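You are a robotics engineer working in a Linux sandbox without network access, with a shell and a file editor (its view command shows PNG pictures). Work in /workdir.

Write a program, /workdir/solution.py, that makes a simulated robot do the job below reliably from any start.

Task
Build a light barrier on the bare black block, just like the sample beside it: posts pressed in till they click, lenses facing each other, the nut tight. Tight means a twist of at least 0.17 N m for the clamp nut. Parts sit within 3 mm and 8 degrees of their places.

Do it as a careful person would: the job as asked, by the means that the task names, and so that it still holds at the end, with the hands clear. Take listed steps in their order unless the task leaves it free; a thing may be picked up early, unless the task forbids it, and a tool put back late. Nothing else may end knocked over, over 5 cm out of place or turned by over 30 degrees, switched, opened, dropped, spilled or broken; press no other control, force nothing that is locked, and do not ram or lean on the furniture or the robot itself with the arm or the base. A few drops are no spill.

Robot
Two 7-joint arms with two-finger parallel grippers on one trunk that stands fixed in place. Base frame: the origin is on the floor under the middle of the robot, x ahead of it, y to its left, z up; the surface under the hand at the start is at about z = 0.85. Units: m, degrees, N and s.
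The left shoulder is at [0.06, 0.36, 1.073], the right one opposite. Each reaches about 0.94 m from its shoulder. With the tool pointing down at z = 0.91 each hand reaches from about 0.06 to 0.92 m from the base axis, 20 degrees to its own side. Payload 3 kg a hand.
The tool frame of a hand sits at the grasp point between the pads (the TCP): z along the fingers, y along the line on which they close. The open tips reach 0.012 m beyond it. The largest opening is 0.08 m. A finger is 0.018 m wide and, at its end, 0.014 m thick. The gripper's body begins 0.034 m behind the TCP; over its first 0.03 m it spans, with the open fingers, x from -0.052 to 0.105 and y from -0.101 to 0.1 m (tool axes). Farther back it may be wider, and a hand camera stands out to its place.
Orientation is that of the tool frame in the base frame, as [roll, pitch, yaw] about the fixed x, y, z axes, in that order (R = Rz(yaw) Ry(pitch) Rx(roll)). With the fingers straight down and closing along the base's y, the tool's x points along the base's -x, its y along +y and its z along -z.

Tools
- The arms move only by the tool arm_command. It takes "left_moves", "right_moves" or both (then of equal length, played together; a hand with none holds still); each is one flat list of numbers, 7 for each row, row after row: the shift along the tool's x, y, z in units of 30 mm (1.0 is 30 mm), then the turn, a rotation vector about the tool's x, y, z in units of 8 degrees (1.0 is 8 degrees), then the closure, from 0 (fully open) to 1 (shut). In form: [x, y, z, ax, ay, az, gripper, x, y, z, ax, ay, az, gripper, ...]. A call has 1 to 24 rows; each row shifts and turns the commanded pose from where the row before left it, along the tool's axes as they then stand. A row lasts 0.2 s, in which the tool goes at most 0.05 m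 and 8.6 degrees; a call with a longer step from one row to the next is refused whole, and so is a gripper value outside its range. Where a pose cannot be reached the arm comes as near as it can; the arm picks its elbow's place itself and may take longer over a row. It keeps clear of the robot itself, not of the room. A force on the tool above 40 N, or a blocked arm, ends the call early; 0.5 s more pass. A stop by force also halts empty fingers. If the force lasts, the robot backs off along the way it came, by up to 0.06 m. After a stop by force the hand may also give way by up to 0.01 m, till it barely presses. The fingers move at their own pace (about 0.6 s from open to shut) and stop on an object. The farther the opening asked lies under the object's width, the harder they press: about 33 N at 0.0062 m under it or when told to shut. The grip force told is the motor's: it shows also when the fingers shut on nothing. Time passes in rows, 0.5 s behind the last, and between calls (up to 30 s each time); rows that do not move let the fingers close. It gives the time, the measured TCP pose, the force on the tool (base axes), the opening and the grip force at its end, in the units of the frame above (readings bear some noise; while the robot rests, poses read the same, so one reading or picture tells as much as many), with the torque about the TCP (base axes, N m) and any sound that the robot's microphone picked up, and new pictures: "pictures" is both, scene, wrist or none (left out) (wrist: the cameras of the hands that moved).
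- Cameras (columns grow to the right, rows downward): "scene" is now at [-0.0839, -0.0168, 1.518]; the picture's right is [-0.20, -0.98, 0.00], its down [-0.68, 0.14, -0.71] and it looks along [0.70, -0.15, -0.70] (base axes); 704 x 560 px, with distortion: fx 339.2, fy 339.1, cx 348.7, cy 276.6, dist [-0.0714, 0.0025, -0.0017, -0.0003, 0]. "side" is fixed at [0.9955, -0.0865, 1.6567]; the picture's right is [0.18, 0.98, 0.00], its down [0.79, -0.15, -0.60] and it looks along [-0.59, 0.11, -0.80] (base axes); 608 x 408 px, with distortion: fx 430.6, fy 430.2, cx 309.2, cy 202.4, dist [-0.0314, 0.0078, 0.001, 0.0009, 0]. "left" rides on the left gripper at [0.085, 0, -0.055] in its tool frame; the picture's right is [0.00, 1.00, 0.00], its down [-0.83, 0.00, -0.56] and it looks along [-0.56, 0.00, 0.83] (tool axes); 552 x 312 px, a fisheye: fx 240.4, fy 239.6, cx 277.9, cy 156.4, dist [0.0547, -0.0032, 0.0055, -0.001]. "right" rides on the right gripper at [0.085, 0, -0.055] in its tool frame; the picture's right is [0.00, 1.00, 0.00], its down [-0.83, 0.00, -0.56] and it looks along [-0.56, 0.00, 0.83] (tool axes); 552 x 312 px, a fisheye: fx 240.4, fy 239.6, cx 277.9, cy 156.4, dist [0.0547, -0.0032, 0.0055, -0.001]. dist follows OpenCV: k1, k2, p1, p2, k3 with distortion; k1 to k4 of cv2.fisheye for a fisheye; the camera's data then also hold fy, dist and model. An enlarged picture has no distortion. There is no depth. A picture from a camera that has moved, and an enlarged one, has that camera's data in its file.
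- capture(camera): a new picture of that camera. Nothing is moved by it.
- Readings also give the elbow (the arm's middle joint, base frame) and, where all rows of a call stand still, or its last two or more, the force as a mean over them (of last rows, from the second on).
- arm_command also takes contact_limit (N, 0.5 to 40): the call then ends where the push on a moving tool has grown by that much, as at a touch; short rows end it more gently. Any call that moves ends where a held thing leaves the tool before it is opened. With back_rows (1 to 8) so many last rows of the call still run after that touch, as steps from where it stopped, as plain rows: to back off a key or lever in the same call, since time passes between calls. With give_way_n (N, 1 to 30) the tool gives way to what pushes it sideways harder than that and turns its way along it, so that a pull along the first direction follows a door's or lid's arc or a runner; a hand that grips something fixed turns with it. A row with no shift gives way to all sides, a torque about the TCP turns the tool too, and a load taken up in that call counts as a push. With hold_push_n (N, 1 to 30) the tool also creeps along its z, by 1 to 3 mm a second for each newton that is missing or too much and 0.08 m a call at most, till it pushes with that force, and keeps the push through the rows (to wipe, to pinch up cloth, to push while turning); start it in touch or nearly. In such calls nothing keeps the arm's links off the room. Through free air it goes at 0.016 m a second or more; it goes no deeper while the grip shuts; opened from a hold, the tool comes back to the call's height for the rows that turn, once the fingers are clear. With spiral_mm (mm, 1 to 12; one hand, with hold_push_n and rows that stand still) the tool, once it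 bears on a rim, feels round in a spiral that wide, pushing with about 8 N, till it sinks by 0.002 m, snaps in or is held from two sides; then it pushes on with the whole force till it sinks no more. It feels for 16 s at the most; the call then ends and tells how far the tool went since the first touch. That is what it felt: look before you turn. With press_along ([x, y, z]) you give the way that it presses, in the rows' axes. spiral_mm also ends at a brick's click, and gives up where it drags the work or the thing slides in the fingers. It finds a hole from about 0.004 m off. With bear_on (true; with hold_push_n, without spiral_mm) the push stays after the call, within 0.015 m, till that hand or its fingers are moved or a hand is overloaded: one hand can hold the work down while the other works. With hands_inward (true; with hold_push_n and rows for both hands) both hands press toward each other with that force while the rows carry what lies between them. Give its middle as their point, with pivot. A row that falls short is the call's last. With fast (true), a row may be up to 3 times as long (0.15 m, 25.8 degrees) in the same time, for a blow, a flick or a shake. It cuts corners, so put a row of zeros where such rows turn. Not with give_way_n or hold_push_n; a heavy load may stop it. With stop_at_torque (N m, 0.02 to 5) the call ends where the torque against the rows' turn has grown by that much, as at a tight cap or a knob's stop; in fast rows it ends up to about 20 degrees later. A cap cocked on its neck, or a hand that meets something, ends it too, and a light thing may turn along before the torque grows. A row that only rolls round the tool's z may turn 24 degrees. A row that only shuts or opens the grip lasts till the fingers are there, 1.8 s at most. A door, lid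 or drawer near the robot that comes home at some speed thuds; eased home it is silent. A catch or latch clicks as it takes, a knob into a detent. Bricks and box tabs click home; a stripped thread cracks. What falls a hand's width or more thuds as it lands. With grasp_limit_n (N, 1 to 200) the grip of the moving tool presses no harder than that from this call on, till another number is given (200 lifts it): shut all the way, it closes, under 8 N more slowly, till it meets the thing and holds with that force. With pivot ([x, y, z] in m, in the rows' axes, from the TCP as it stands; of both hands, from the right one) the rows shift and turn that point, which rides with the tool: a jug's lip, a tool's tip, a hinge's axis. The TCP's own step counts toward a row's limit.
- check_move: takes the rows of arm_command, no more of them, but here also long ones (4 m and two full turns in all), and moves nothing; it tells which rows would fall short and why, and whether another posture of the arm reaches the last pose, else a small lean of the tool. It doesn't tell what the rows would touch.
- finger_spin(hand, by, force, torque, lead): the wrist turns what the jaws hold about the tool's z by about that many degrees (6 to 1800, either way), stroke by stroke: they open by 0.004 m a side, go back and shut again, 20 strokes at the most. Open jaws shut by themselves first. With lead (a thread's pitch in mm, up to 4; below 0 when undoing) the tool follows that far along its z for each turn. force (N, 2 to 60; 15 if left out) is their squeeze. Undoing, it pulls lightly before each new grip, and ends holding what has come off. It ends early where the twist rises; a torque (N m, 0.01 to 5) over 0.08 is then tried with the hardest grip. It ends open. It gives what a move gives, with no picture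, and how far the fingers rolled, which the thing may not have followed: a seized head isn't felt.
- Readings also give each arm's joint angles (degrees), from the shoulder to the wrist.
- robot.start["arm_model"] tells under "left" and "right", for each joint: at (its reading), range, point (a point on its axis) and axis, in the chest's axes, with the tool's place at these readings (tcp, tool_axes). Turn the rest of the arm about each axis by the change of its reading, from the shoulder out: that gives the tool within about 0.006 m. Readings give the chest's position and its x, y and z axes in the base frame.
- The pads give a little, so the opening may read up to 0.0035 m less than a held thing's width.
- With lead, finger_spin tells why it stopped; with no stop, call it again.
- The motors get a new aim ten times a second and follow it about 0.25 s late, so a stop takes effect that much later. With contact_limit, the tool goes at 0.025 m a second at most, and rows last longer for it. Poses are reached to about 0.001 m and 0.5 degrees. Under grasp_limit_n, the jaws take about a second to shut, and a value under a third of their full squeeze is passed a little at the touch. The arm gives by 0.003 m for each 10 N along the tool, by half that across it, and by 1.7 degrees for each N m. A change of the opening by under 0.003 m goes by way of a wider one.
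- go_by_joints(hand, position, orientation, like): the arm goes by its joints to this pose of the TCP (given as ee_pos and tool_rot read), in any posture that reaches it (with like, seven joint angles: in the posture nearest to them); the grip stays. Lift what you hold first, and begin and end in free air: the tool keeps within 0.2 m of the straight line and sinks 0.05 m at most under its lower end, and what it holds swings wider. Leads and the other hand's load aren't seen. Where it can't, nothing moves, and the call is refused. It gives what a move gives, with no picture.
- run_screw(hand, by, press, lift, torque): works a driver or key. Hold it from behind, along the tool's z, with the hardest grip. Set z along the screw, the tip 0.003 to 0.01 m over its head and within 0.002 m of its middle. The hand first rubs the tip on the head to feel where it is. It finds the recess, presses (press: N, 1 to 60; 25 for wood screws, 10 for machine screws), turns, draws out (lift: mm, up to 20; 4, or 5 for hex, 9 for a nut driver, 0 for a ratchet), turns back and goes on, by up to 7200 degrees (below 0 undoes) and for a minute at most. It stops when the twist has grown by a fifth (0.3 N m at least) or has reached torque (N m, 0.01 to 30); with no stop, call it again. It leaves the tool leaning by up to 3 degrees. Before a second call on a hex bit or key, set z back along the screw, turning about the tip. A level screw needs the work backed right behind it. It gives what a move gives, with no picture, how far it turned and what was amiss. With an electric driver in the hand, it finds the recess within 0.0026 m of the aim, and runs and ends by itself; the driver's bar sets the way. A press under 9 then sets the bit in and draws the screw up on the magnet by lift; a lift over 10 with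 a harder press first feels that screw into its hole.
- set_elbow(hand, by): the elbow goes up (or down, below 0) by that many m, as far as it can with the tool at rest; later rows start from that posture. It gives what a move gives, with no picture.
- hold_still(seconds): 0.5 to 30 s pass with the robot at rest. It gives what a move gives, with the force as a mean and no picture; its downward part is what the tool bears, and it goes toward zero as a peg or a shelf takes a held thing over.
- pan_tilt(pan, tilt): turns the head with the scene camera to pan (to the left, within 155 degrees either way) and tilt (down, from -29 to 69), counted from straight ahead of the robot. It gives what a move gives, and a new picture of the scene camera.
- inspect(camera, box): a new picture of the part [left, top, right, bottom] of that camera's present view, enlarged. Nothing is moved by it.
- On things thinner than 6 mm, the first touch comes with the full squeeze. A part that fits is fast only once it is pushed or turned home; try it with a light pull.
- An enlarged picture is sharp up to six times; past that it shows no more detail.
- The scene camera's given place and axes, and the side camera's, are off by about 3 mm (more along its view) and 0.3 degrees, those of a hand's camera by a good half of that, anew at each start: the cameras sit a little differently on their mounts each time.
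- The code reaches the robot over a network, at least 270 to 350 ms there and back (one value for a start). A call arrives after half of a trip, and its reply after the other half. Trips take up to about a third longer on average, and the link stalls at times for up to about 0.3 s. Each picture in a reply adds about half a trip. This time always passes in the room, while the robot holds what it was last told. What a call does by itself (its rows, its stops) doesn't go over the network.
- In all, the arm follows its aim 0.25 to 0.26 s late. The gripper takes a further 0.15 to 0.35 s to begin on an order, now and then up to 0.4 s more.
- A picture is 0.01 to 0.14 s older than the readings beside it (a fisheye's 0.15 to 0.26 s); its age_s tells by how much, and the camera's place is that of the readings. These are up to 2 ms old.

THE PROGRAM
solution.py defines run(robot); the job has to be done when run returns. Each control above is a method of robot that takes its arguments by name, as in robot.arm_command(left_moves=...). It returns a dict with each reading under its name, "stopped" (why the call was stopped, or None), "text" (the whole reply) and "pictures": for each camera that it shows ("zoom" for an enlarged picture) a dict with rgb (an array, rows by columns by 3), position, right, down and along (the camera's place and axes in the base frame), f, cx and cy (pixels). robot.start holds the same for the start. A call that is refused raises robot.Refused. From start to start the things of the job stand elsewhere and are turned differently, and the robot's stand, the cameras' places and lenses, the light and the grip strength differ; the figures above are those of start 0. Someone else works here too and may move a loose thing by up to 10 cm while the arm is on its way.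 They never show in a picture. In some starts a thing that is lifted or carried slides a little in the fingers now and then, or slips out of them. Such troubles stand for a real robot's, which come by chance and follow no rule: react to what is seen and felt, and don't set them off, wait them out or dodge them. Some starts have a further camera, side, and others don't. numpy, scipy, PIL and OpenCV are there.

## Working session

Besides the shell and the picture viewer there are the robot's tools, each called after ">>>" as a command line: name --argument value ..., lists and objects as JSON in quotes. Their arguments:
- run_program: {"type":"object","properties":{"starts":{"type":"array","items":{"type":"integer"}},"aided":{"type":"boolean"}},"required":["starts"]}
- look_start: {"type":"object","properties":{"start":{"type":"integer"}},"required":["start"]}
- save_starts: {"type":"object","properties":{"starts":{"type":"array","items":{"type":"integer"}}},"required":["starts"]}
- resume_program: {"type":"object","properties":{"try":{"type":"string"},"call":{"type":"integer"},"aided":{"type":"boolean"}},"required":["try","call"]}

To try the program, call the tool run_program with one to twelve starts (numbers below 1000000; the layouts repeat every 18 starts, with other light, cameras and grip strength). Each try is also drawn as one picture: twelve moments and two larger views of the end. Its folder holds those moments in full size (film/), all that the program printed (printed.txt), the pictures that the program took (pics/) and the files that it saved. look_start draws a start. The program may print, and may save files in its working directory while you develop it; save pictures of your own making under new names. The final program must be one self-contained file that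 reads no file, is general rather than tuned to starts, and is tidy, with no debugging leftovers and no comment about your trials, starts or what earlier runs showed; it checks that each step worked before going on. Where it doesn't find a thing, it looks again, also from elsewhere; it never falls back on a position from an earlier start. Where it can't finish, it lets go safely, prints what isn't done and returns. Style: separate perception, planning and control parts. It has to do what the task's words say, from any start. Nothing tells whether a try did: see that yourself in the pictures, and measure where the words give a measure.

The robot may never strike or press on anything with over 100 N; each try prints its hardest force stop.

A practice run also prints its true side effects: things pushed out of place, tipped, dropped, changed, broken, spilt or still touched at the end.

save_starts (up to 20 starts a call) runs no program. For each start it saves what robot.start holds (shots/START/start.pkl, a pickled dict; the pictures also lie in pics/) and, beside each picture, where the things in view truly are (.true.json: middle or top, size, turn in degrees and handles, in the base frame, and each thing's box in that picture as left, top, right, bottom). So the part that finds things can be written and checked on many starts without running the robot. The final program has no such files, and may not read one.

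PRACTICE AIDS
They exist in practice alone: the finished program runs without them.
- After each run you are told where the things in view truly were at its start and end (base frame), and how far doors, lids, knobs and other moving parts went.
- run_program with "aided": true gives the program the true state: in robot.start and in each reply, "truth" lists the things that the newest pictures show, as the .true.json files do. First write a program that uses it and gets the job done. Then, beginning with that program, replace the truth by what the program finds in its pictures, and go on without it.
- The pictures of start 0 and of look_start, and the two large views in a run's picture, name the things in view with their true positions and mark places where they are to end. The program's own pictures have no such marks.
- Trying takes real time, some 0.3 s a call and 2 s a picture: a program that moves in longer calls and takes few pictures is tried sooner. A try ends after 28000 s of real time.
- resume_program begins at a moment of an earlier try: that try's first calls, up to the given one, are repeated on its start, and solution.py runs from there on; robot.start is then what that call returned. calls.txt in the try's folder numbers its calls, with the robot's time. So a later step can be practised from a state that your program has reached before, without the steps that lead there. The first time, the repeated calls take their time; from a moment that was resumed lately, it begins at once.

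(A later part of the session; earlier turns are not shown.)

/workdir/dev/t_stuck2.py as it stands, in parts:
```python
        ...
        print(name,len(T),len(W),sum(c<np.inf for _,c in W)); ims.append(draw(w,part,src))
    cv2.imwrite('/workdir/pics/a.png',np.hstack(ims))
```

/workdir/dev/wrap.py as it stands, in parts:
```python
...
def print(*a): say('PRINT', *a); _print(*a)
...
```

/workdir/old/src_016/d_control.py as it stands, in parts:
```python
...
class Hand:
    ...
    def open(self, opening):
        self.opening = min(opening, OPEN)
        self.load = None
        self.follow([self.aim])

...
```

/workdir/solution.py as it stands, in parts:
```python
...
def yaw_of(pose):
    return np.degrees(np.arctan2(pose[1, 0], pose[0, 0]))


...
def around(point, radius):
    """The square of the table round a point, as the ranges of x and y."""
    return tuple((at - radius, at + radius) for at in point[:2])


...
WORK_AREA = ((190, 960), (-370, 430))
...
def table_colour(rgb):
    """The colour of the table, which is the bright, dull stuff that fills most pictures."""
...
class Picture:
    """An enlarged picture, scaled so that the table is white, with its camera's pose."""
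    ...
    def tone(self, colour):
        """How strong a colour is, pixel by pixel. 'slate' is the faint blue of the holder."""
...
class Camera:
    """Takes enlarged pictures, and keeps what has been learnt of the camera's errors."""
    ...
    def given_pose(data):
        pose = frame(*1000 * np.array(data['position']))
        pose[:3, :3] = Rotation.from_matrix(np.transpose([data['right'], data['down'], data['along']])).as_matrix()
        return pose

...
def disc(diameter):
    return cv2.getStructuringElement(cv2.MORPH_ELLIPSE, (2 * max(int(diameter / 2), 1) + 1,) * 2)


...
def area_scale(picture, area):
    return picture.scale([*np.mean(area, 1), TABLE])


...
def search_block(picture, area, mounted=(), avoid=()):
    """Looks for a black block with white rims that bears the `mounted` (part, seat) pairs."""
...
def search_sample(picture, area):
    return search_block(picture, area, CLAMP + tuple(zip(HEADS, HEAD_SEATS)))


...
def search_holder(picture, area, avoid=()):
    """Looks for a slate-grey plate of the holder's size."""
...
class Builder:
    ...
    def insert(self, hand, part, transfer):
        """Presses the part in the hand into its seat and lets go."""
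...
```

>>> run_program --starts '[18,19,20,21,22,23,24,25,26,27,28,29]' --aided false

```text
start 18: the program ran to its end; ended at 563 s after 289 calls; force stops 0; side effects: none; picture: runs/025_start18/film.png
truly, at the start (base frame, m): barrier block middle [0.491, 0.044, 0.884], turned -136.0 degrees; sender head middle [0.521, -0.072, 0.86], turned -3.0 degrees; receiver head middle [0.731, -0.104, 0.86], turned 8.0 degrees; fibre amplifier middle [0.297, 0.101, 0.859], turned -91.0 degrees; clamp strap middle [0.351, 0.043, 0.854], turned -20.0 degrees; acrylic post middle [0.607, -0.013, 0.888], turned -45.0 degrees; acrylic post middle [0.641, -0.047, 0.888], turned -45.0 degrees; clamp nut middle [0.453, -0.08, 0.857], turned -53.0 degrees; sample barrier middle [0.389, 0.215, 0.9], turned -58.0 degrees; controller power switch middle [0.664, 0.381, 0.973], turned to 18.0 degrees (shut -18.0, open 18.0); gate cable plug middle [0.618, 0.314, 0.878], turned -45.0 degrees; zero button middle [0.732, 0.308, 0.959], slid to -0.0 (shut 0.0, open 0.003); seat cable plug middle [0.665, 0.266, 0.878], turned -45.0 degrees; post holder middle [0.624, -0.03, 0.86], turned -45.0 degrees; bulb test button middle [0.778, 0.262, 0.959], slid to -0.0 (shut 0.0, open 0.003); holder cable plug middle [0.713, 0.218, 0.878], turned -45.0 degrees
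truly, at the end (base frame, m): barrier block middle [0.491, 0.044, 0.884], turned -136.0 degrees; sender head middle [0.532, 0.053, 0.94], turned -136.0 degrees; receiver head middle [0.479, 0.003, 0.94], turned 44.0 degrees; fibre amplifier middle [0.496, 0.073, 0.887], turned -136.0 degrees; clamp strap middle [0.463, 0.042, 0.9], turned -136.0 degrees; acrylic post middle [0.477, 0.0, 0.909], turned -136.0 degrees; acrylic post middle [0.535, 0.056, 0.909], turned 44.0 degrees; clamp nut middle [0.466, 0.045, 0.912], turned -67.0 degrees; sample barrier middle [0.389, 0.215, 0.9], turned -58.0 degrees; controller power switch middle [0.664, 0.381, 0.973], turned to 18.0 degrees (shut -18.0, open 18.0); gate cable plug middle [0.618, 0.314, 0.878], turned -45.0 degrees; zero button middle [0.732, 0.308, 0.959], slid to -0.0 (shut 0.0, open 0.003); seat cable plug middle [0.665, 0.266, 0.878], turned -45.0 degrees
truly, parts that move: controller power switch turns from -18 (shut) to 18 (open) degrees: 18 at the start, 18 to 18 on the way, 18 at the end; zero button slides from 0 (shut) to 3 (open) mm: -0 at the start, -0 to -0 on the way, -0 at the end; bulb test button slides from 0 (shut) to 3 (open) mm: -0 at the start, -0 to -0 on the way, -0 at the end; sprung fixture plate slides from 0 (shut) to 4 (open) mm: -0 at the start, -0 to -0 on the way, -0 at the end
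The light barrier is built.

start 19: the program ran to its end; ended at 664 s after 361 calls; force stops 0; side effects: none; picture: runs/025_start19/film.png
truly, at the start (base frame, m): barrier block middle [0.512, 0.095, 0.884], turned -46.0 degrees; sender head middle [0.372, 0.059, 0.86], turned -31.0 degrees; receiver head middle [0.617, 0.017, 0.86], turned 53.0 degrees; fibre amplifier middle [0.391, 0.144, 0.859], turned -169.0 degrees; clamp strap middle [0.683, -0.108, 0.854], turned 94.0 degrees; acrylic post middle [0.694, 0.039, 0.888], turned -28.0 degrees; acrylic post middle [0.737, 0.016, 0.888], turned -28.0 degrees; clamp nut middle [0.572, -0.034, 0.857], turned -136.0 degrees; controller power switch middle [0.699, 0.417, 0.973], turned to 18.0 degrees (shut -18.0, open 18.0); zero button middle [0.767, 0.343, 0.959], slid to -0.0 (shut 0.0, open 0.003); bulb test button middle [0.813, 0.297, 0.959], slid to -0.0 (shut 0.0, open 0.003); seat cable plug middle [0.701, 0.302, 0.878], turned -45.0 degrees; gate cable plug middle [0.653, 0.349, 0.878], turned -45.0 degrees; holder cable plug middle [0.748, 0.254, 0.878], turned -45.0 degrees; sample barrier middle [0.457, 0.263, 0.9], turned -22.0 degrees; post holder middle [0.715, 0.028, 0.86], turned -28.0 degrees
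truly, at the end (base frame, m): barrier block middle [0.512, 0.095, 0.884], turned -46.0 degrees; sender head middle [0.503, 0.136, 0.94], turned -46.0 degrees; receiver head middle [0.553, 0.083, 0.94], turned 134.0 degrees; fibre amplifier middle [0.482, 0.1, 0.887], turned -46.0 degrees; clamp strap middle [0.512, 0.067, 0.9], turned -46.0 degrees; acrylic post middle [0.5, 0.139, 0.909], turned -46.0 degrees; acrylic post middle [0.555, 0.081, 0.909], turned -47.0 degrees; clamp nut middle [0.511, 0.07, 0.912], turned -129.0 degrees; sample barrier middle [0.457, 0.263, 0.9], turned -22.0 degrees; controller power switch middle [0.699, 0.417, 0.973], turned to 18.0 degrees (shut -18.0, open 18.0); gate cable plug middle [0.653, 0.349, 0.878], turned -45.0 degrees
truly, parts that move: controller power switch turns from -18 (shut) to 18 (open) degrees: 18 at the start, 18 to 18 on the way, 18 at the end; zero button slides from 0 (shut) to 3 (open) mm: -0 at the start, -0 to -0 on the way, -0 at the end; bulb test button slides from 0 (shut) to 3 (open) mm: -0 at the start, -0 to -0 on the way, -0 at the end
Trying again: the receiver head has to be taken hold of anew.
The light barrier is built.

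start 20: the program ran to its end; ended at 649 s after 325 calls; force stops 0; side effects: none; picture: runs/025_start20/film.png
truly, at the start (base frame, m): barrier block middle [0.496, 0.136, 0.884], turned -50.0 degrees; sender head middle [0.403, -0.027, 0.86], turned -175.0 degrees; receiver head middle [0.441, 0.078, 0.86], turned -106.0 degrees; fibre amplifier middle [0.302, 0.062, 0.859], turned 132.0 degrees; clamp strap middle [0.471, -0.04, 0.854], turned -140.0 degrees; acrylic post middle [0.618, 0.068, 0.888], turned -50.0 degrees; acrylic post middle [0.648, 0.031, 0.888], turned -50.0 degrees; clamp nut middle [0.541, 0.029, 0.857], turned -124.0 degrees; sample barrier middle [0.363, 0.234, 0.9], turned -21.0 degrees; controller power switch middle [0.629, 0.417, 0.973], turned to 18.0 degrees (shut -18.0, open 18.0); gate cable plug middle [0.582, 0.349, 0.878], turned -45.0 degrees; zero button middle [0.696, 0.343, 0.959], slid to -0.0 (shut 0.0, open 0.003); seat cable plug middle [0.63, 0.301, 0.878], turned -45.0 degrees; bulb test button middle [0.742, 0.297, 0.959], slid to -0.0 (shut 0.0, open 0.003); holder cable plug middle [0.678, 0.254, 0.878], turned -45.0 degrees; post holder middle [0.633, 0.05, 0.86], turned -50.0 degrees
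truly, at the end (base frame, m): barrier block middle [0.496, 0.136, 0.884], turned -50.0 degrees; sender head middle [0.489, 0.178, 0.94], turned -50.0 degrees; receiver head middle [0.536, 0.122, 0.94], turned 130.0 degrees; fibre amplifier middle [0.466, 0.143, 0.887], turned -50.0 degrees; clamp strap middle [0.495, 0.108, 0.9], turned -50.0 degrees; acrylic post middle [0.487, 0.181, 0.909], turned -50.0 degrees; acrylic post middle [0.538, 0.119, 0.908], turned -50.0 degrees; clamp nut middle [0.493, 0.111, 0.912], turned -142.0 degrees; controller power switch middle [0.629, 0.417, 0.973], turned to 18.0 degrees (shut -18.0, open 18.0); sample barrier middle [0.363, 0.234, 0.9], turned -21.0 degrees; gate cable plug middle [0.582, 0.349, 0.878], turned -45.0 degrees; zero button middle [0.696, 0.343, 0.959], slid to -0.0 (shut 0.0, open 0.003); seat cable plug middle [0.63, 0.301, 0.878], turned -45.0 degrees; bulb test button middle [0.742, 0.297, 0.959], slid to -0.0 (shut 0.0, open 0.003)
truly, parts that move: controller power switch turns from -18 (shut) to 18 (open) degrees: 18 at the start, 18 to 18 on the way, 18 at the end; zero button slides from 0 (shut) to 3 (open) mm: -0 at the start, -0 to -0 on the way, -0 at the end; bulb test button slides from 0 (shut) to 3 (open) mm: -0 at the start, -0 to -0 on the way, -0 at the end
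The light barrier is built.

start 21: the program ran to its end; ended at 592 s after 315 calls; force stops 0; side effects: none; picture: runs/025_start21/film.png
truly, at the start (base frame, m): barrier block middle [0.565, 0.08, 0.884], turned 149.0 degrees; sender head middle [0.731, -0.116, 0.86], turned -90.0 degrees; receiver head middle [0.667, -0.194, 0.86], turned 42.0 degrees; fibre amplifier middle [0.562, -0.153, 0.859], turned 110.0 degrees; clamp strap middle [0.395, 0.031, 0.854], turned 17.0 degrees; acrylic post middle [0.601, -0.043, 0.888], turned -46.0 degrees; acrylic post middle [0.634, -0.078, 0.888], turned -46.0 degrees; clamp nut middle [0.514, -0.014, 0.857], turned -82.0 degrees; controller power switch middle [0.699, 0.346, 0.973], turned to 18.0 degrees (shut -18.0, open 18.0); sample barrier middle [0.461, 0.205, 0.9], turned -53.0 degrees; gate cable plug middle [0.653, 0.278, 0.878], turned -45.0 degrees; zero button middle [0.767, 0.272, 0.959], slid to -0.0 (shut 0.0, open 0.003); seat cable plug middle [0.701, 0.231, 0.878], turned -45.0 degrees; bulb test button middle [0.813, 0.226, 0.959], slid to -0.0 (shut 0.0, open 0.003); holder cable plug middle [0.748, 0.183, 0.878], turned -45.0 degrees; post holder middle [0.617, -0.06, 0.86], turned -46.0 degrees
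truly, at the end (base frame, m): barrier block middle [0.566, 0.079, 0.884], turned 149.0 degrees; sender head middle [0.585, 0.042, 0.94], turned 149.0 degrees; receiver head middle [0.523, 0.079, 0.94], turned -31.0 degrees; fibre amplifier middle [0.596, 0.083, 0.887], turned 149.0 degrees; clamp strap middle [0.558, 0.106, 0.9], turned 149.0 degrees; acrylic post middle [0.52, 0.081, 0.909], turned -31.0 degrees; acrylic post middle [0.588, 0.04, 0.909], turned -32.0 degrees; clamp nut middle [0.56, 0.104, 0.912], turned -93.0 degrees; sample barrier middle [0.461, 0.205, 0.9], turned -53.0 degrees; controller power switch middle [0.699, 0.346, 0.973], turned to 18.0 degrees (shut -18.0, open 18.0); gate cable plug middle [0.653, 0.278, 0.878], turned -45.0 degrees
truly, parts that move: controller power switch turns from -18 (shut) to 18 (open) degrees: 18 at the start, 18 to 18 on the way, 18 at the end; zero button slides from 0 (shut) to 3 (open) mm: -0 at the start, -0 to -0 on the way, -0 at the end; bulb test button slides from 0 (shut) to 3 (open) mm: -0 at the start, -0 to -0 on the way, -0 at the end; sprung fixture plate slides from 0 (shut) to 4 (open) mm: -0 at the start, -0 to -0 on the way, -0 at the end
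The light barrier is built.

start 22: the program ran to its end; ended at 831 s after 435 calls; force stops 0; side effects: none; picture: runs/025_start22/film.png
truly, at the start (base frame, m): barrier block middle [0.629, 0.042, 0.884], turned -43.0 degrees; sender head middle [0.669, -0.109, 0.86], turned 103.0 degrees; receiver head middle [0.633, -0.071, 0.86], turned -102.0 degrees; fibre amplifier middle [0.554, -0.023, 0.859], turned -58.0 degrees; clamp strap middle [0.777, -0.146, 0.854], turned 134.0 degrees; acrylic post middle [0.761, -0.062, 0.888], turned -45.0 degrees; acrylic post middle [0.795, -0.096, 0.888], turned -45.0 degrees; clamp nut middle [0.492, -0.037, 0.857], turned -17.0 degrees; sample barrier middle [0.477, 0.125, 0.9], turned -38.0 degrees; gate cable plug middle [0.724, 0.279, 0.878], turned -45.0 degrees; controller power switch middle [0.77, 0.346, 0.973], turned to 18.0 degrees (shut -18.0, open 18.0); seat cable plug middle [0.771, 0.231, 0.878], turned -45.0 degrees; zero button middle [0.838, 0.273, 0.959], slid to -0.0 (shut 0.0, open 0.003); holder cable plug middle [0.819, 0.183, 0.878], turned -45.0 degrees; bulb test button middle [0.884, 0.227, 0.959], slid to -0.0 (shut 0.0, open 0.003); post holder middle [0.778, -0.079, 0.86], turned -45.0 degrees
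truly, at the end (base frame, m): barrier block middle [0.628, 0.042, 0.884], turned -44.0 degrees; sender head middle [0.617, 0.083, 0.94], turned -43.0 degrees; receiver head middle [0.67, 0.033, 0.94], turned 136.0 degrees; fibre amplifier middle [0.599, 0.046, 0.887], turned -43.0 degrees; clamp strap middle [0.631, 0.015, 0.9], turned -45.0 degrees; acrylic post middle [0.615, 0.085, 0.908], turned -43.0 degrees; acrylic post middle [0.672, 0.03, 0.909], turned -44.0 degrees; clamp nut middle [0.628, 0.017, 0.912], turned -30.0 degrees; sample barrier middle [0.477, 0.125, 0.9], turned -38.0 degrees
truly, parts that move: controller power switch turns from -18 (shut) to 18 (open) degrees: 18 at the start, 18 to 18 on the way, 18 at the end; zero button slides from 0 (shut) to 3 (open) mm: -0 at the start, -0 to -0 on the way, -0 at the end; bulb test button slides from 0 (shut) to 3 (open) mm: -0 at the start, -0 to -0 on the way, -0 at the end
The light barrier is built.

start 23: the program ran to its end; ended at 573 s after 317 calls; force stops 0; side effects: none; picture: runs/025_start23/film.png
truly, at the start (base frame, m): barrier block middle [0.535, 0.151, 0.884], turned -51.0 degrees; sender head middle [0.407, 0.031, 0.86], turned -29.0 degrees; receiver head middle [0.437, 0.074, 0.86], turned -18.0 degrees; fibre amplifier middle [0.324, 0.134, 0.859], turned -58.0 degrees; clamp strap middle [0.294, 0.185, 0.854], turned 36.0 degrees; acrylic post middle [0.652, 0.05, 0.888], turned -21.0 degrees; acrylic post middle [0.696, 0.032, 0.888], turned -21.0 degrees; clamp nut middle [0.489, -0.018, 0.857], turned -177.0 degrees; controller power switch middle [0.664, 0.452, 0.973], turned to 18.0 degrees (shut -18.0, open 18.0); gate cable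 plug middle [0.618, 0.385, 0.878], turned -45.0 degrees; zero button middle [0.732, 0.379, 0.959], slid to -0.0 (shut 0.0, open 0.003); sample barrier middle [0.394, 0.26, 0.9], turned -37.0 degrees; seat cable plug middle [0.665, 0.337, 0.878], turned -45.0 degrees; post holder middle [0.674, 0.041, 0.86], turned -21.0 degrees; bulb test button middle [0.778, 0.333, 0.959], slid to -0.0 (shut 0.0, open 0.003); holder cable plug middle [0.713, 0.289, 0.878], turned -45.0 degrees
truly, at the end (base frame, m): barrier block middle [0.535, 0.15, 0.884], turned -52.0 degrees; sender head middle [0.529, 0.193, 0.94], turned -52.0 degrees; receiver head middle [0.575, 0.135, 0.94], turned 128.0 degrees; fibre amplifier middle [0.505, 0.158, 0.887], turned -52.0 degrees; clamp strap middle [0.533, 0.123, 0.9], turned -52.0 degrees; acrylic post middle [0.577, 0.133, 0.909], turned -51.0 degrees; acrylic post middle [0.527, 0.195, 0.909], turned -52.0 degrees; clamp nut middle [0.531, 0.126, 0.912], turned 164.0 degrees; sample barrier middle [0.394, 0.26, 0.9], turned -37.0 degrees; controller power switch middle [0.664, 0.452, 0.973], turned to 18.0 degrees (shut -18.0, open 18.0); gate cable plug middle [0.618, 0.385, 0.878], turned -45.0 degrees; seat cable plug middle [0.665, 0.337, 0.878], turned -45.0 degrees; zero button middle [0.732, 0.379, 0.959], slid to -0.0 (shut 0.0, open 0.003)
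truly, parts that move: controller power switch turns from -18 (shut) to 18 (open) degrees: 18 at the start, 18 to 18 on the way, 18 at the end; zero button slides from 0 (shut) to 3 (open) mm: -0 at the start, -0 to -0 on the way, -0 at the end; bulb test button slides from 0 (shut) to 3 (open) mm: -0 at the start, -0 to -0 on the way, -0 at the end
The light barrier is built.

start 24: the program ran to its end; ended at 851 s after 435 calls; force stops 0; side effects: none; picture: runs/025_start24/film.png
truly, at the start (base frame, m): barrier block middle [0.677, 0.075, 0.884], turned -54.0 degrees; sender head middle [0.701, -0.083, 0.86], turned -69.0 degrees; receiver head middle [0.851, -0.073, 0.86], turned 9.0 degrees; fibre amplifier middle [0.485, -0.001, 0.859], turned 110.0 degrees; clamp strap middle [0.659, -0.143, 0.854], turned 164.0 degrees; acrylic post middle [0.735, -0.038, 0.888], turned -48.0 degrees; acrylic post middle [0.767, -0.074, 0.888], turned -48.0 degrees; clamp nut middle [0.629, -0.031, 0.857], turned 173.0 degrees; sample barrier middle [0.552, 0.049, 0.9], turned -45.0 degrees; gate cable plug middle [0.759, 0.314, 0.878], turned -45.0 degrees; controller power switch middle [0.806, 0.381, 0.973], turned to 18.0 degrees (shut -18.0, open 18.0); seat cable plug middle [0.807, 0.266, 0.878], turned -45.0 degrees; zero button middle [0.873, 0.308, 0.959], slid to -0.0 (shut 0.0, open 0.003); holder cable plug middle [0.855, 0.218, 0.878], turned -45.0 degrees; bulb test button middle [0.919, 0.262, 0.959], slid to -0.0 (shut 0.0, open 0.003); post holder middle [0.751, -0.056, 0.86], turned -48.0 degrees
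truly, at the end (base frame, m): barrier block middle [0.676, 0.075, 0.884], turned -55.0 degrees; sender head middle [0.673, 0.117, 0.94], turned -54.0 degrees; receiver head middle [0.715, 0.057, 0.94], turned 125.0 degrees; fibre amplifier middle [0.648, 0.084, 0.887], turned -55.0 degrees; clamp strap middle [0.673, 0.048, 0.9], turned -54.0 degrees; acrylic post middle [0.671, 0.12, 0.909], turned -54.0 degrees; acrylic post middle [0.717, 0.055, 0.909], turned -55.0 degrees; clamp nut middle [0.671, 0.05, 0.912], turned 168.0 degrees
truly, parts that move: controller power switch turns from -18 (shut) to 18 (open) degrees: 18 at the start, 18 to 18 on the way, 18 at the end; zero button slides from 0 (shut) to 3 (open) mm: -0 at the start, -0 to -0 on the way, -0 at the end; bulb test button slides from 0 (shut) to 3 (open) mm: -0 at the start, -0 to -0 on the way, -0 at the end; sprung fixture plate slides from 0 (shut) to 4 (open) mm: -0 at the start, -0 to -0 on the way, -0 at the end
Trying again: the clamp nut is not where it was.
Trying again: the receiver head does not go into its seat.
The light barrier is built.

start 25: the program ran to its end; ended at 785 s after 343 calls; force stops 0; side effects: none; picture: runs/025_start25/film.png
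truly, at the start (base frame, m): barrier block middle [0.703, 0.102, 0.884], turned -49.0 degrees; sender head middle [0.855, -0.048, 0.86], turned -126.0 degrees; receiver head middle [0.801, -0.157, 0.86], turned -99.0 degrees; fibre amplifier middle [0.581, -0.073, 0.859], turned 169.0 degrees; clamp strap middle [0.533, 0.027, 0.854], turned -154.0 degrees; acrylic post middle [0.692, -0.094, 0.888], turned -15.0 degrees; acrylic post middle [0.739, -0.106, 0.888], turned -15.0 degrees; clamp nut middle [0.644, 0.033, 0.857], turned 144.0 degrees; sample barrier middle [0.522, 0.193, 0.9], turned -22.0 degrees; post holder middle [0.715, -0.1, 0.86], turned -15.0 degrees; gate cable plug middle [0.759, 0.314, 0.878], turned -45.0 degrees; controller power switch middle [0.805, 0.382, 0.973], turned to 18.0 degrees (shut -18.0, open 18.0); seat cable plug middle [0.807, 0.266, 0.878], turned -45.0 degrees; zero button middle [0.873, 0.308, 0.959], slid to -0.0 (shut 0.0, open 0.003); holder cable plug middle [0.854, 0.218, 0.878], turned -45.0 degrees; bulb test button middle [0.919, 0.262, 0.959], slid to -0.0 (shut 0.0, open 0.003)
truly, at the end (base frame, m): barrier block middle [0.703, 0.102, 0.884], turned -49.0 degrees; sender head middle [0.855, -0.048, 0.86], turned -126.0 degrees; receiver head middle [0.801, -0.157, 0.86], turned -99.0 degrees; fibre amplifier middle [0.581, -0.073, 0.859], turned 169.0 degrees; clamp strap middle [0.533, 0.027, 0.854], turned -154.0 degrees; acrylic post middle [0.692, -0.094, 0.888], turned -15.0 degrees; acrylic post middle [0.739, -0.106, 0.888], turned -15.0 degrees; clamp nut middle [0.644, 0.033, 0.857], turned 144.0 degrees; sample barrier middle [0.522, 0.193, 0.9], turned -22.0 degrees
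truly, parts that move: controller power switch turns from -18 (shut) to 18 (open) degrees: 18 at the start, 18 to 18 on the way, 18 at the end; zero button slides from 0 (shut) to 3 (open) mm: -0 at the start, -0 to -0 on the way, -0 at the end; bulb test button slides from 0 (shut) to 3 (open) mm: -0 at the start, -0 to -0 on the way, -0 at the end
Trying again: the block does not show clearly.
Trying again: the block does not show clearly.
Trying again: the block does not show clearly.
Trying again: the block does not show clearly.
Trying again: the block does not show clearly.
Trying again: the block does not show clearly.
Trying again: the block does not show clearly.
Trying again: the block does not show clearly.
Trying again: the block does not show clearly.
Giving up: the block does not show clearly.
Not done: the amplifier is not in its place; the clamp strap is not in its place; the clamp nut is not in its place; the sender head is not in its place; the receiver head is not in its place; the nut is not tight.

start 26: the program ran to its end; ended at 927 s after 467 calls; force stops 0; side effects: none; picture: runs/025_start26/film.png
truly, at the start (base frame, m): barrier block middle [0.54, 0.165, 0.884], turned -57.0 degrees; sender head middle [0.384, 0.101, 0.86], turned 102.0 degrees; receiver head middle [0.416, 0.133, 0.86], turned -172.0 degrees; fibre amplifier middle [0.497, -0.006, 0.859], turned 94.0 degrees; clamp strap middle [0.658, -0.027, 0.854], turned -140.0 degrees; acrylic post middle [0.61, 0.067, 0.888], turned -50.0 degrees; acrylic post middle [0.641, 0.03, 0.888], turned -50.0 degrees; clamp nut middle [0.455, 0.099, 0.857], turned -164.0 degrees; controller power switch middle [0.664, 0.452, 0.973], turned to 18.0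 degrees (shut -18.0, open 18.0); gate cable plug middle [0.618, 0.384, 0.878], turned -45.0 degrees; zero button middle [0.732, 0.378, 0.959], slid to -0.0 (shut 0.0, open 0.003); seat cable plug middle [0.665, 0.337, 0.878], turned -45.0 degrees; sample barrier middle [0.344, 0.218, 0.9], turned -36.0 degrees; bulb test button middle [0.778, 0.332, 0.959], slid to -0.0 (shut 0.0, open 0.003); holder cable plug middle [0.713, 0.289, 0.878], turned -45.0 degrees; post holder middle [0.626, 0.048, 0.86], turned -50.0 degrees
truly, at the end (base frame, m): barrier block middle [0.539, 0.165, 0.884], turned -57.0 degrees; sender head middle [0.538, 0.207, 0.94], turned -57.0 degrees; receiver head middle [0.577, 0.146, 0.94], turned 124.0 degrees; fibre amplifier middle [0.511, 0.175, 0.887], turned -57.0 degrees; clamp strap middle [0.535, 0.137, 0.9], turned -56.0 degrees; acrylic post middle [0.579, 0.143, 0.908], turned -56.0 degrees; acrylic post middle [0.536, 0.21, 0.909], turned -56.0 degrees; clamp nut middle [0.533, 0.141, 0.912], turned -135.0 degrees; sample barrier middle [0.344, 0.218, 0.9], turned -36.0 degrees; controller power switch middle [0.664, 0.452, 0.973], turned to 18.0 degrees (shut -18.0, open 18.0); gate cable plug middle [0.618, 0.384, 0.878], turned -45.0 degrees; seat cable plug middle [0.665, 0.337, 0.878], turned -45.0 degrees; zero button middle [0.732, 0.378, 0.959], slid to -0.0 (shut 0.0, open 0.003)
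truly, parts that move: controller power switch turns from -18 (shut) to 18 (open) degrees: 18 at the start, 18 to 18 on the way, 18 at the end; zero button slides from 0 (shut) to 3 (open) mm: -0 at the start, -0 to -0 on the way, -0 at the end; bulb test button slides from 0 (shut) to 3 (open) mm: -0 at the start, -0 to -0 on the way, -0 at the end
Trying again: the clamp nut slipped out of the fingers.
Trying again: the clamp nut does not go into its seat.
The light barrier is built.

start 27: the program ran to its end; ended at 660 s after 348 calls; force stops 0; side effects: none; picture: runs/025_start27/film.png
truly, at the start (base frame, m): barrier block middle [0.664, 0.133, 0.884], turned -45.0 degrees; sender head middle [0.629, 0.003, 0.86], turned -44.0 degrees; receiver head middle [0.509, 0.102, 0.86], turned -103.0 degrees; fibre amplifier middle [0.513, 0.176, 0.859], turned -70.0 degrees; clamp strap middle [0.723, -0.05, 0.854], turned -39.0 degrees; acrylic post middle [0.738, 0.03, 0.888], turned -13.0 degrees; acrylic post middle [0.785, 0.019, 0.888], turned -13.0 degrees; clamp nut middle [0.574, 0.05, 0.857], turned -50.0 degrees; sample barrier middle [0.565, 0.281, 0.9], turned -35.0 degrees; controller power switch middle [0.806, 0.452, 0.973], turned to 18.0 degrees (shut -18.0, open 18.0); gate cable plug middle [0.759, 0.384, 0.878], turned -45.0 degrees; seat cable plug middle [0.807, 0.337, 0.878], turned -45.0 degrees; zero button middle [0.873, 0.378, 0.959], slid to -0.0 (shut 0.0, open 0.003); holder cable plug middle [0.855, 0.289, 0.878], turned -45.0 degrees; bulb test button middle [0.919, 0.332, 0.959], slid to -0.0 (shut 0.0, open 0.003); post holder middle [0.761, 0.024, 0.86], turned -13.0 degrees
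truly, at the end (base frame, m): barrier block middle [0.664, 0.133, 0.884], turned -46.0 degrees; sender head middle [0.654, 0.175, 0.94], turned -46.0 degrees; receiver head middle [0.705, 0.123, 0.94], turned 134.0 degrees; fibre amplifier middle [0.633, 0.138, 0.887], turned -46.0 degrees; clamp strap middle [0.666, 0.106, 0.9], turned -46.0 degrees; acrylic post middle [0.651, 0.177, 0.909], turned -46.0 degrees; acrylic post middle [0.707, 0.12, 0.908], turned 134.0 degrees; clamp nut middle [0.663, 0.109, 0.912], turned -62.0 degrees; sample barrier middle [0.565, 0.281, 0.9], turned -35.0 degrees
truly, parts that move: controller power switch turns from -18 (shut) to 18 (open) degrees: 18 at the start, 18 to 18 on the way, 18 at the end; zero button slides from 0 (shut) to 3 (open) mm: -0 at the start, -0 to -0 on the way, -0 at the end; bulb test button slides from 0 (shut) to 3 (open) mm: -0 at the start, -0 to -0 on the way, -0 at the end
The light barrier is built.

start 28: the program ran to its end; ended at 652 s after 330 calls; force stops 0; side effects: none; picture: runs/025_start28/film.png
truly, at the start (base frame, m): barrier block middle [0.573, 0.123, 0.884], turned -137.0 degrees; sender head middle [0.805, -0.103, 0.86], turned 84.0 degrees; receiver head middle [0.623, -0.068, 0.86], turned -100.0 degrees; fibre amplifier middle [0.519, -0.058, 0.859], turned 51.0 degrees; clamp strap middle [0.609, 0.006, 0.854], turned 119.0 degrees; acrylic post middle [0.738, 0.014, 0.888], turned -84.0 degrees; acrylic post middle [0.743, -0.034, 0.888], turned -84.0 degrees; clamp nut middle [0.479, 0.037, 0.857], turned -29.0 degrees; sample barrier middle [0.463, 0.217, 0.9], turned -37.0 degrees; controller power switch middle [0.735, 0.381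, 0.973], turned to 18.0 degrees (shut -18.0, open 18.0); gate cable plug middle [0.688, 0.314, 0.878], turned -45.0 degrees; seat cable plug middle [0.736, 0.266, 0.878], turned -45.0 degrees; zero button middle [0.803, 0.308, 0.959], slid to -0.0 (shut 0.0, open 0.003); holder cable plug middle [0.784, 0.218, 0.878], turned -45.0 degrees; bulb test button middle [0.849, 0.262, 0.959], slid to -0.0 (shut 0.0, open 0.003); post holder middle [0.741, -0.01, 0.86], turned -84.0 degrees
truly, at the end (base frame, m): barrier block middle [0.573, 0.122, 0.884], turned -137.0 degrees; sender head middle [0.615, 0.131, 0.94], turned -137.0 degrees; receiver head middle [0.56, 0.081, 0.94], turned 43.0 degrees; fibre amplifier middle [0.578, 0.152, 0.887], turned -138.0 degrees; clamp strap middle [0.545, 0.122, 0.9], turned -138.0 degrees; acrylic post middle [0.617, 0.133, 0.909], turned -137.0 degrees; acrylic post middle [0.558, 0.079, 0.908], turned -138.0 degrees; clamp nut middle [0.548, 0.124, 0.912], turned -36.0 degrees; sample barrier middle [0.463, 0.217, 0.9], turned -37.0 degrees; controller power switch middle [0.735, 0.381, 0.973], turned to 18.0 degrees (shut -18.0, open 18.0); gate cable plug middle [0.688, 0.314, 0.878], turned -45.0 degrees
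truly, parts that move: controller power switch turns from -18 (shut) to 18 (open) degrees: 18 at the start, 18 to 18 on the way, 18 at the end; zero button slides from 0 (shut) to 3 (open) mm: -0 at the start, -0 to -0 on the way, -0 at the end; bulb test button slides from 0 (shut) to 3 (open) mm: -0 at the start, -0 to -0 on the way, -0 at the end; sprung fixture plate slides from 0 (shut) to 4 (open) mm: -0 at the start, -0 to -0 on the way, -0 at the end
Trying again: the amplifier is not where it was.
The light barrier is built.

start 29: the program ran to its end; ended at 551 s after 304 calls; force stops 0; side effects: none; picture: runs/025_start29/film.png
truly, at the start (base frame, m): barrier block middle [0.534, 0.114, 0.884], turned 139.0 degrees; sender head middle [0.601, 0.025, 0.86], turned 69.0 degrees; receiver head middle [0.504, -0.159, 0.86], turned -92.0 degrees; fibre amplifier middle [0.385, 0.073, 0.859], turned 153.0 degrees; clamp strap middle [0.282, 0.067, 0.854], turned -24.0 degrees; acrylic post middle [0.622, -0.063, 0.888], turned -50.0 degrees; acrylic post middle [0.653, -0.1, 0.888], turned -50.0 degrees; clamp nut middle [0.526, -0.041, 0.857], turned -52.0 degrees; zero button middle [0.732, 0.308, 0.959], slid to -0.0 (shut 0.0, open 0.003); controller power switch middle [0.664, 0.381, 0.973], turned to 18.0 degrees (shut -18.0, open 18.0); bulb test button middle [0.778, 0.262, 0.959], slid to -0.0 (shut 0.0, open 0.003); seat cable plug middle [0.665, 0.266, 0.878], turned -45.0 degrees; gate cable plug middle [0.618, 0.314, 0.878], turned -45.0 degrees; holder cable plug middle [0.713, 0.218, 0.878], turned -45.0 degrees; sample barrier middle [0.42, 0.239, 0.9], turned -35.0 degrees; post holder middle [0.637, -0.081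, 0.86], turned -50.0 degrees
truly, at the end (base frame, m): barrier block middle [0.534, 0.114, 0.884], turned 139.0 degrees; sender head middle [0.547, 0.073, 0.94], turned 139.0 degrees; receiver head middle [0.492, 0.121, 0.94], turned -41.0 degrees; fibre amplifier middle [0.565, 0.112, 0.887], turned 139.0 degrees; clamp strap middle [0.531, 0.141, 0.9], turned 139.0 degrees; acrylic post middle [0.55, 0.071, 0.909], turned -41.0 degrees; acrylic post middle [0.49, 0.124, 0.909], turned -41.0 degrees; clamp nut middle [0.533, 0.139, 0.912], turned -65.0 degrees; sample barrier middle [0.42, 0.239, 0.9], turned -35.0 degrees; controller power switch middle [0.664, 0.381, 0.973], turned to 18.0 degrees (shut -18.0, open 18.0); gate cable plug middle [0.618, 0.314, 0.878], turned -45.0 degrees; zero button middle [0.732, 0.308, 0.959], slid to -0.0 (shut 0.0, open 0.003); seat cable plug middle [0.665, 0.266, 0.878], turned -45.0 degrees
truly, parts that move: zero button slides from 0 (shut) to 3 (open) mm: -0 at the start, -0 to -0 on the way, -0 at the end; controller power switch turns from -18 (shut) to 18 (open) degrees: 18 at the start, 18 to 18 on the way, 18 at the end; bulb test button slides from 0 (shut) to 3 (open) mm: -0 at the start, -0 to -0 on the way, -0 at the end
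The light barrier is built.
```

```bash
cd /workdir; ls runs/025_start25/pics | grep png | head -20 | tr '\n' ' '; python3 - <<'E'
import cv2,glob,numpy as np
fs=sorted(glob.glob('runs/025_start25/pics/*.png'))
fs=[f for f in fs if '000_' not in f][:12]
ims=[]
for f in fs:
    im=cv2.imread(f); s=420/max(im.shape[:2]); im=cv2.resize(im,None,fx=s,fy=s,interpolation=cv2.INTER_AREA)
    c=np.zeros((420,420,3),np.uint8); c[:im.shape[0],:im.shape[1]]=im; cv2.putText(c,f.split('/')[-1],(5,15),0,0.5,(0,255,255),1); ims.append(c)
cv2.imwrite('pics/a.png',np.vstack([np.hstack(ims[i:i+4]) for i in range(0,12,4)]))
E
```

```text
000_left.png 000_right.png 000_scene.png 000_side.png 003_scene.png 004_zoom.png 005_scene.png 006_zoom.png 011_zoom.png 013_zoom.png 016_zoom.png 018_zoom.png 021_zoom.png 023_zoom.png 030_zoom.png 032_zoom.png 035_zoom.png 037_zoom.png 040_zoom.png 042_zoom.png 
```

View /workdir/pics/a.png

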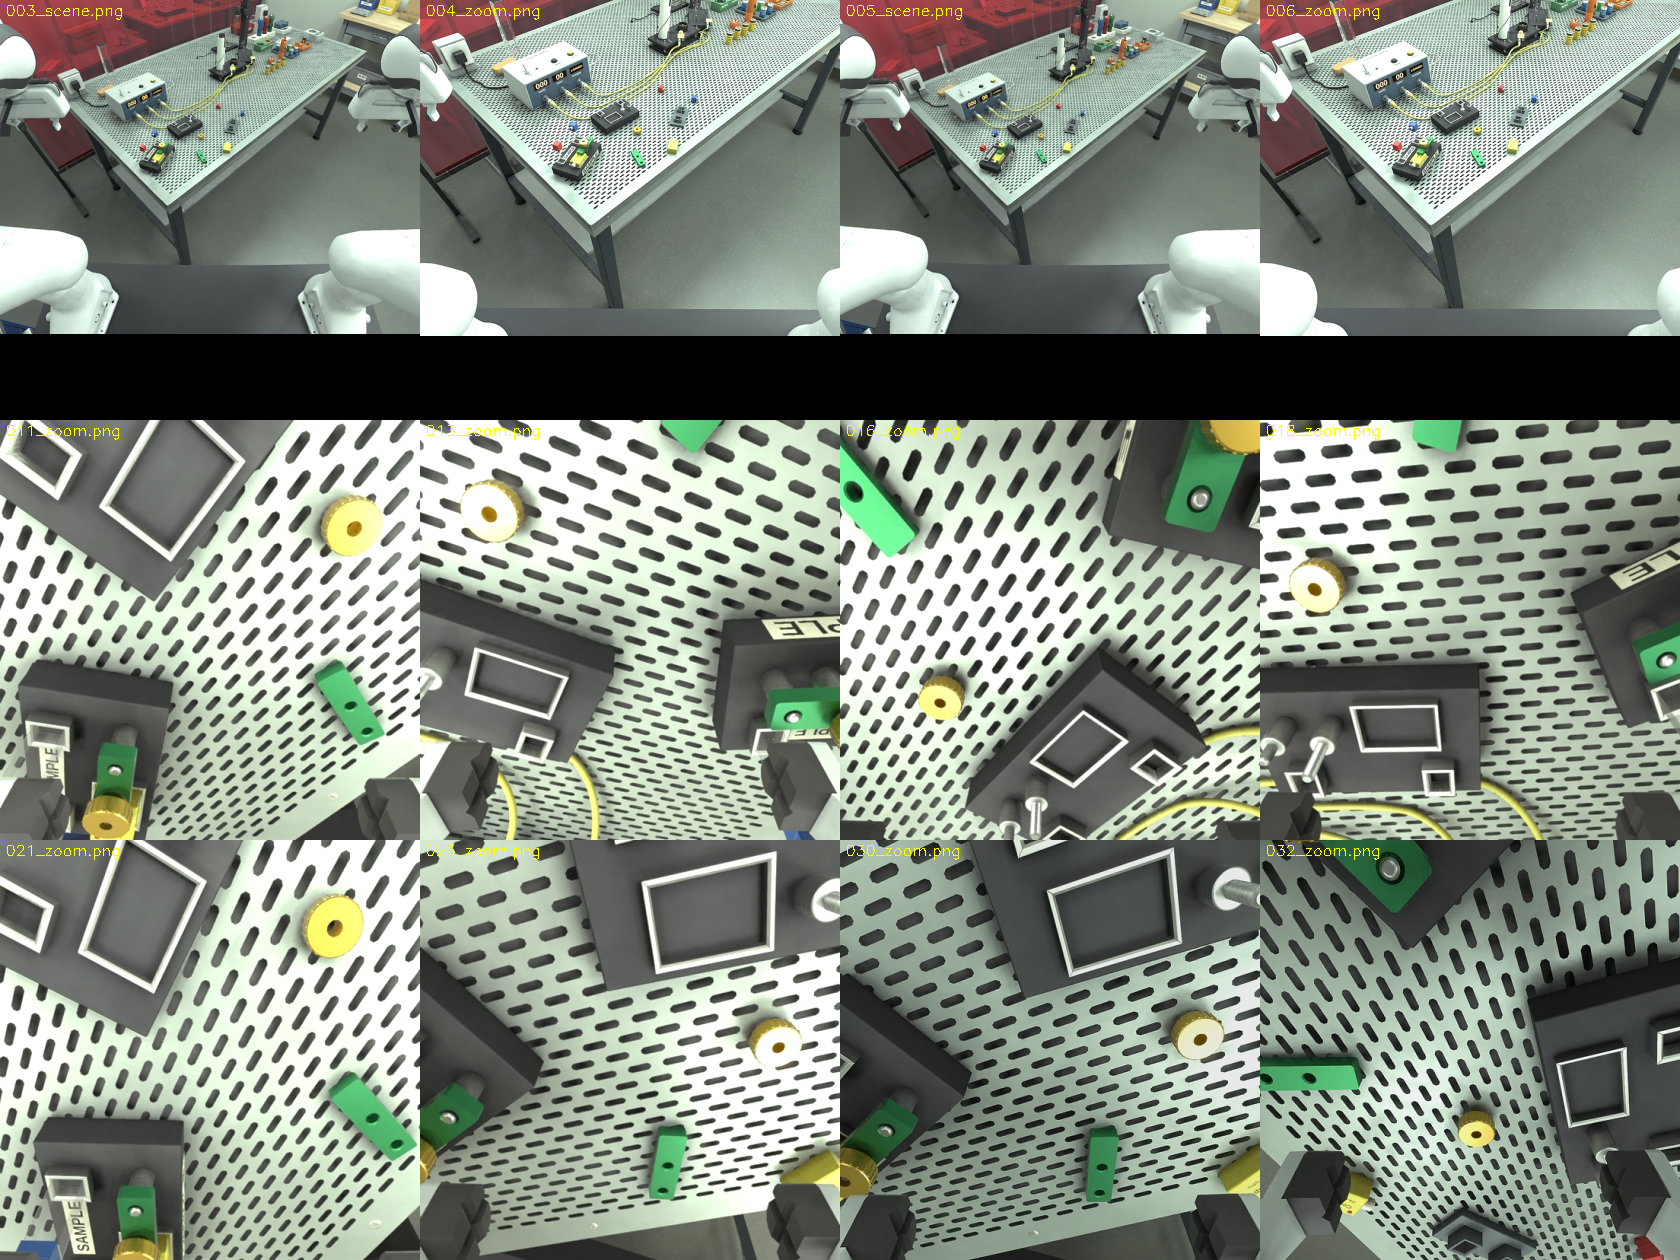

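```bash
cd /workdir; cat runs/025_start25/pics/006_zoom.json; cat dev/off.py; cat > dev/t_25.py <<'E'
import sys,json,cv2,numpy as np
sys.path.insert(0,'/workdir')
from solution import *
def load(f):
    d=json.load(open(f+'.json')); d['rgb']=cv2.imread(f+'.png')[...,::-1].copy(); return d
d=load('/workdir/runs/025_start25/pics/006_zoom')
p=Picture(d,Camera.given_pose(d),table_colour(d['rgb']))
print(table_colour(d['rgb']), p.shape, area_scale(p,WORK_AREA))
s,sc=search_sample(p,WORK_AREA); print(s[:3,3],yaw_of(s),sc)
b,sc=search_block(p,WORK_AREA,[],[s]); print(b[:3,3],yaw_of(b),sc)
print(search_block(p,around([703,102],15),[],[s]))
h,sc=search_holder(p,WORK_AREA,[s,b]); print(h[:3,3],yaw_of(h),sc)
light=p.tone('light'); scale=area_scale(p,WORK_AREA)
ground = cv2.morphologyEx(light, cv2.MORPH_OPEN, disc(6 * scale))
ridges = cv2.dilate(np.clip((light - ground) / 0.25, 0, 1), disc(3 * scale))
black = np.clip((0.62 - cv2.blur(light, disc(3 * scale).shape)) / 0.15, 0, 1)
cv2.imwrite('/workdir/pics/a.png',np.hstack([d['rgb'][...,::-1],np.uint8(np.dstack([ridges]*3)*255),np.uint8(np.dstack([black]*3)*255)]))
E
python3 dev/t_25.py
```

```text
{"position": [-0.086, 0.0001, 1.5116], "right": [0.0014, -1.0, 0.0], "down": [-0.7541, -0.001, -0.6568], "along": [0.6568, 0.0009, -0.7541], "f": 535.5, "cx": 380.1, "cy": 284.5, "age_s": 0.115}import sys,time,glob,re,pickle; sys.path.insert(0,'/workdir/dev')
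from rec import load,fill
exec(''.join(open(f'/workdir/src/{n}.py').read() for n in __import__('os').environ.get('SRC','a_kit b_see c_plan d_control e_job').split()))
np.set_printoptions(precision=2,suppress=True,linewidth=200)
TNAME = {AMPLIFIER: 'fibre amplifier', STRAP: 'clamp strap', NUT: 'clamp nut', SENDER: 'sender head', RECEIVER: 'receiver head', POST: 'acrylic post'}
def tool_at(L,i,side):
    while f'{side}_ee_pos' not in L[i][2]: i-=1
    r=L[i][2]; return frame(*1000*np.array(r[f'{side}_ee_pos']),*r[f'{side}_tool_rot'][::-1]), 1000*r[f'{side}_grip_width']
def shift_of(L,side):
    return (tool_at(L,0,side)[0]@CAMERA_MOUNT-Camera.given_pose(L[0][2]['pictures'][side]))[:3,3]
def pic(L,i,corr=np.eye(4),white=None):
    side=L[i][1]['camera']; d=fill(L[i][2])['pictures']['zoom']
    sh=shift_of(L,side) if side in SHOULDERS else np.zeros(3)
    return Picture(d,frame(*sh)@Camera.given_pose(d)@corr,table_colour(d['rgb']) if white is None else white)
def truth(L,i,name):
    return [t for t in L[i][2].get('truth') or [] if t['name']==name and 'centre' in t]
def tpose(t): return frame(t['centre'][0]*1e3,t['centre'][1]*1e3,850,t['yaw'])
if 'SHOULDERS' not in globals(): SHOULDERS={'left':0,'right':0}; CAMERA_MOUNT=frame(85, 0, -55, yaw=90, roll=-34.235)
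PNAME={p.name:p for p in TNAME}
def dumps(pattern,kind):
    for f in sorted(glob.glob(f'/workdir/dev/dump/{pattern}.pkl')):
        for d in pickle.load(open(f,'rb')):
            if d['kind']==kind:
                w=d['world']; d['run']=f.split('/')[-1][:-4]
                d['world']=World(w['block'],w['sample'],w['holder'],[(PNAME[p],s) for p,s in w['design']],[(PNAME[p],s) for p,s in w['mounted']],{PNAME[p]:s for p,s in w['loose'].items()},w['stocked'],w['clutter'],w['bare_table'])
                yield d
[155. 172. 160.] (563, 704) 0.5739184467739964
[514. 191. 850.] -30.00000000000003 0.68492335
[610. 101. 850.] -19.999999999999993 0.5007667
(array([[ 5.73576436e-01,  8.19152044e-01,  0.00000000e+00,
         6.97000000e+02],
       [-8.19152044e-01,  5.73576436e-01,  0.00000000e+00,
         9.90000000e+01],
       [ 0.00000000e+00,  0.00000000e+00,  1.00000000e+00,
         8.50000000e+02],
       [ 0.00000000e+00,  0.00000000e+00,  0.00000000e+00,
         1.00000000e+00]]), np.float32(0.4380386))
[244.  98. 850.] 135.0 0.6098656
```

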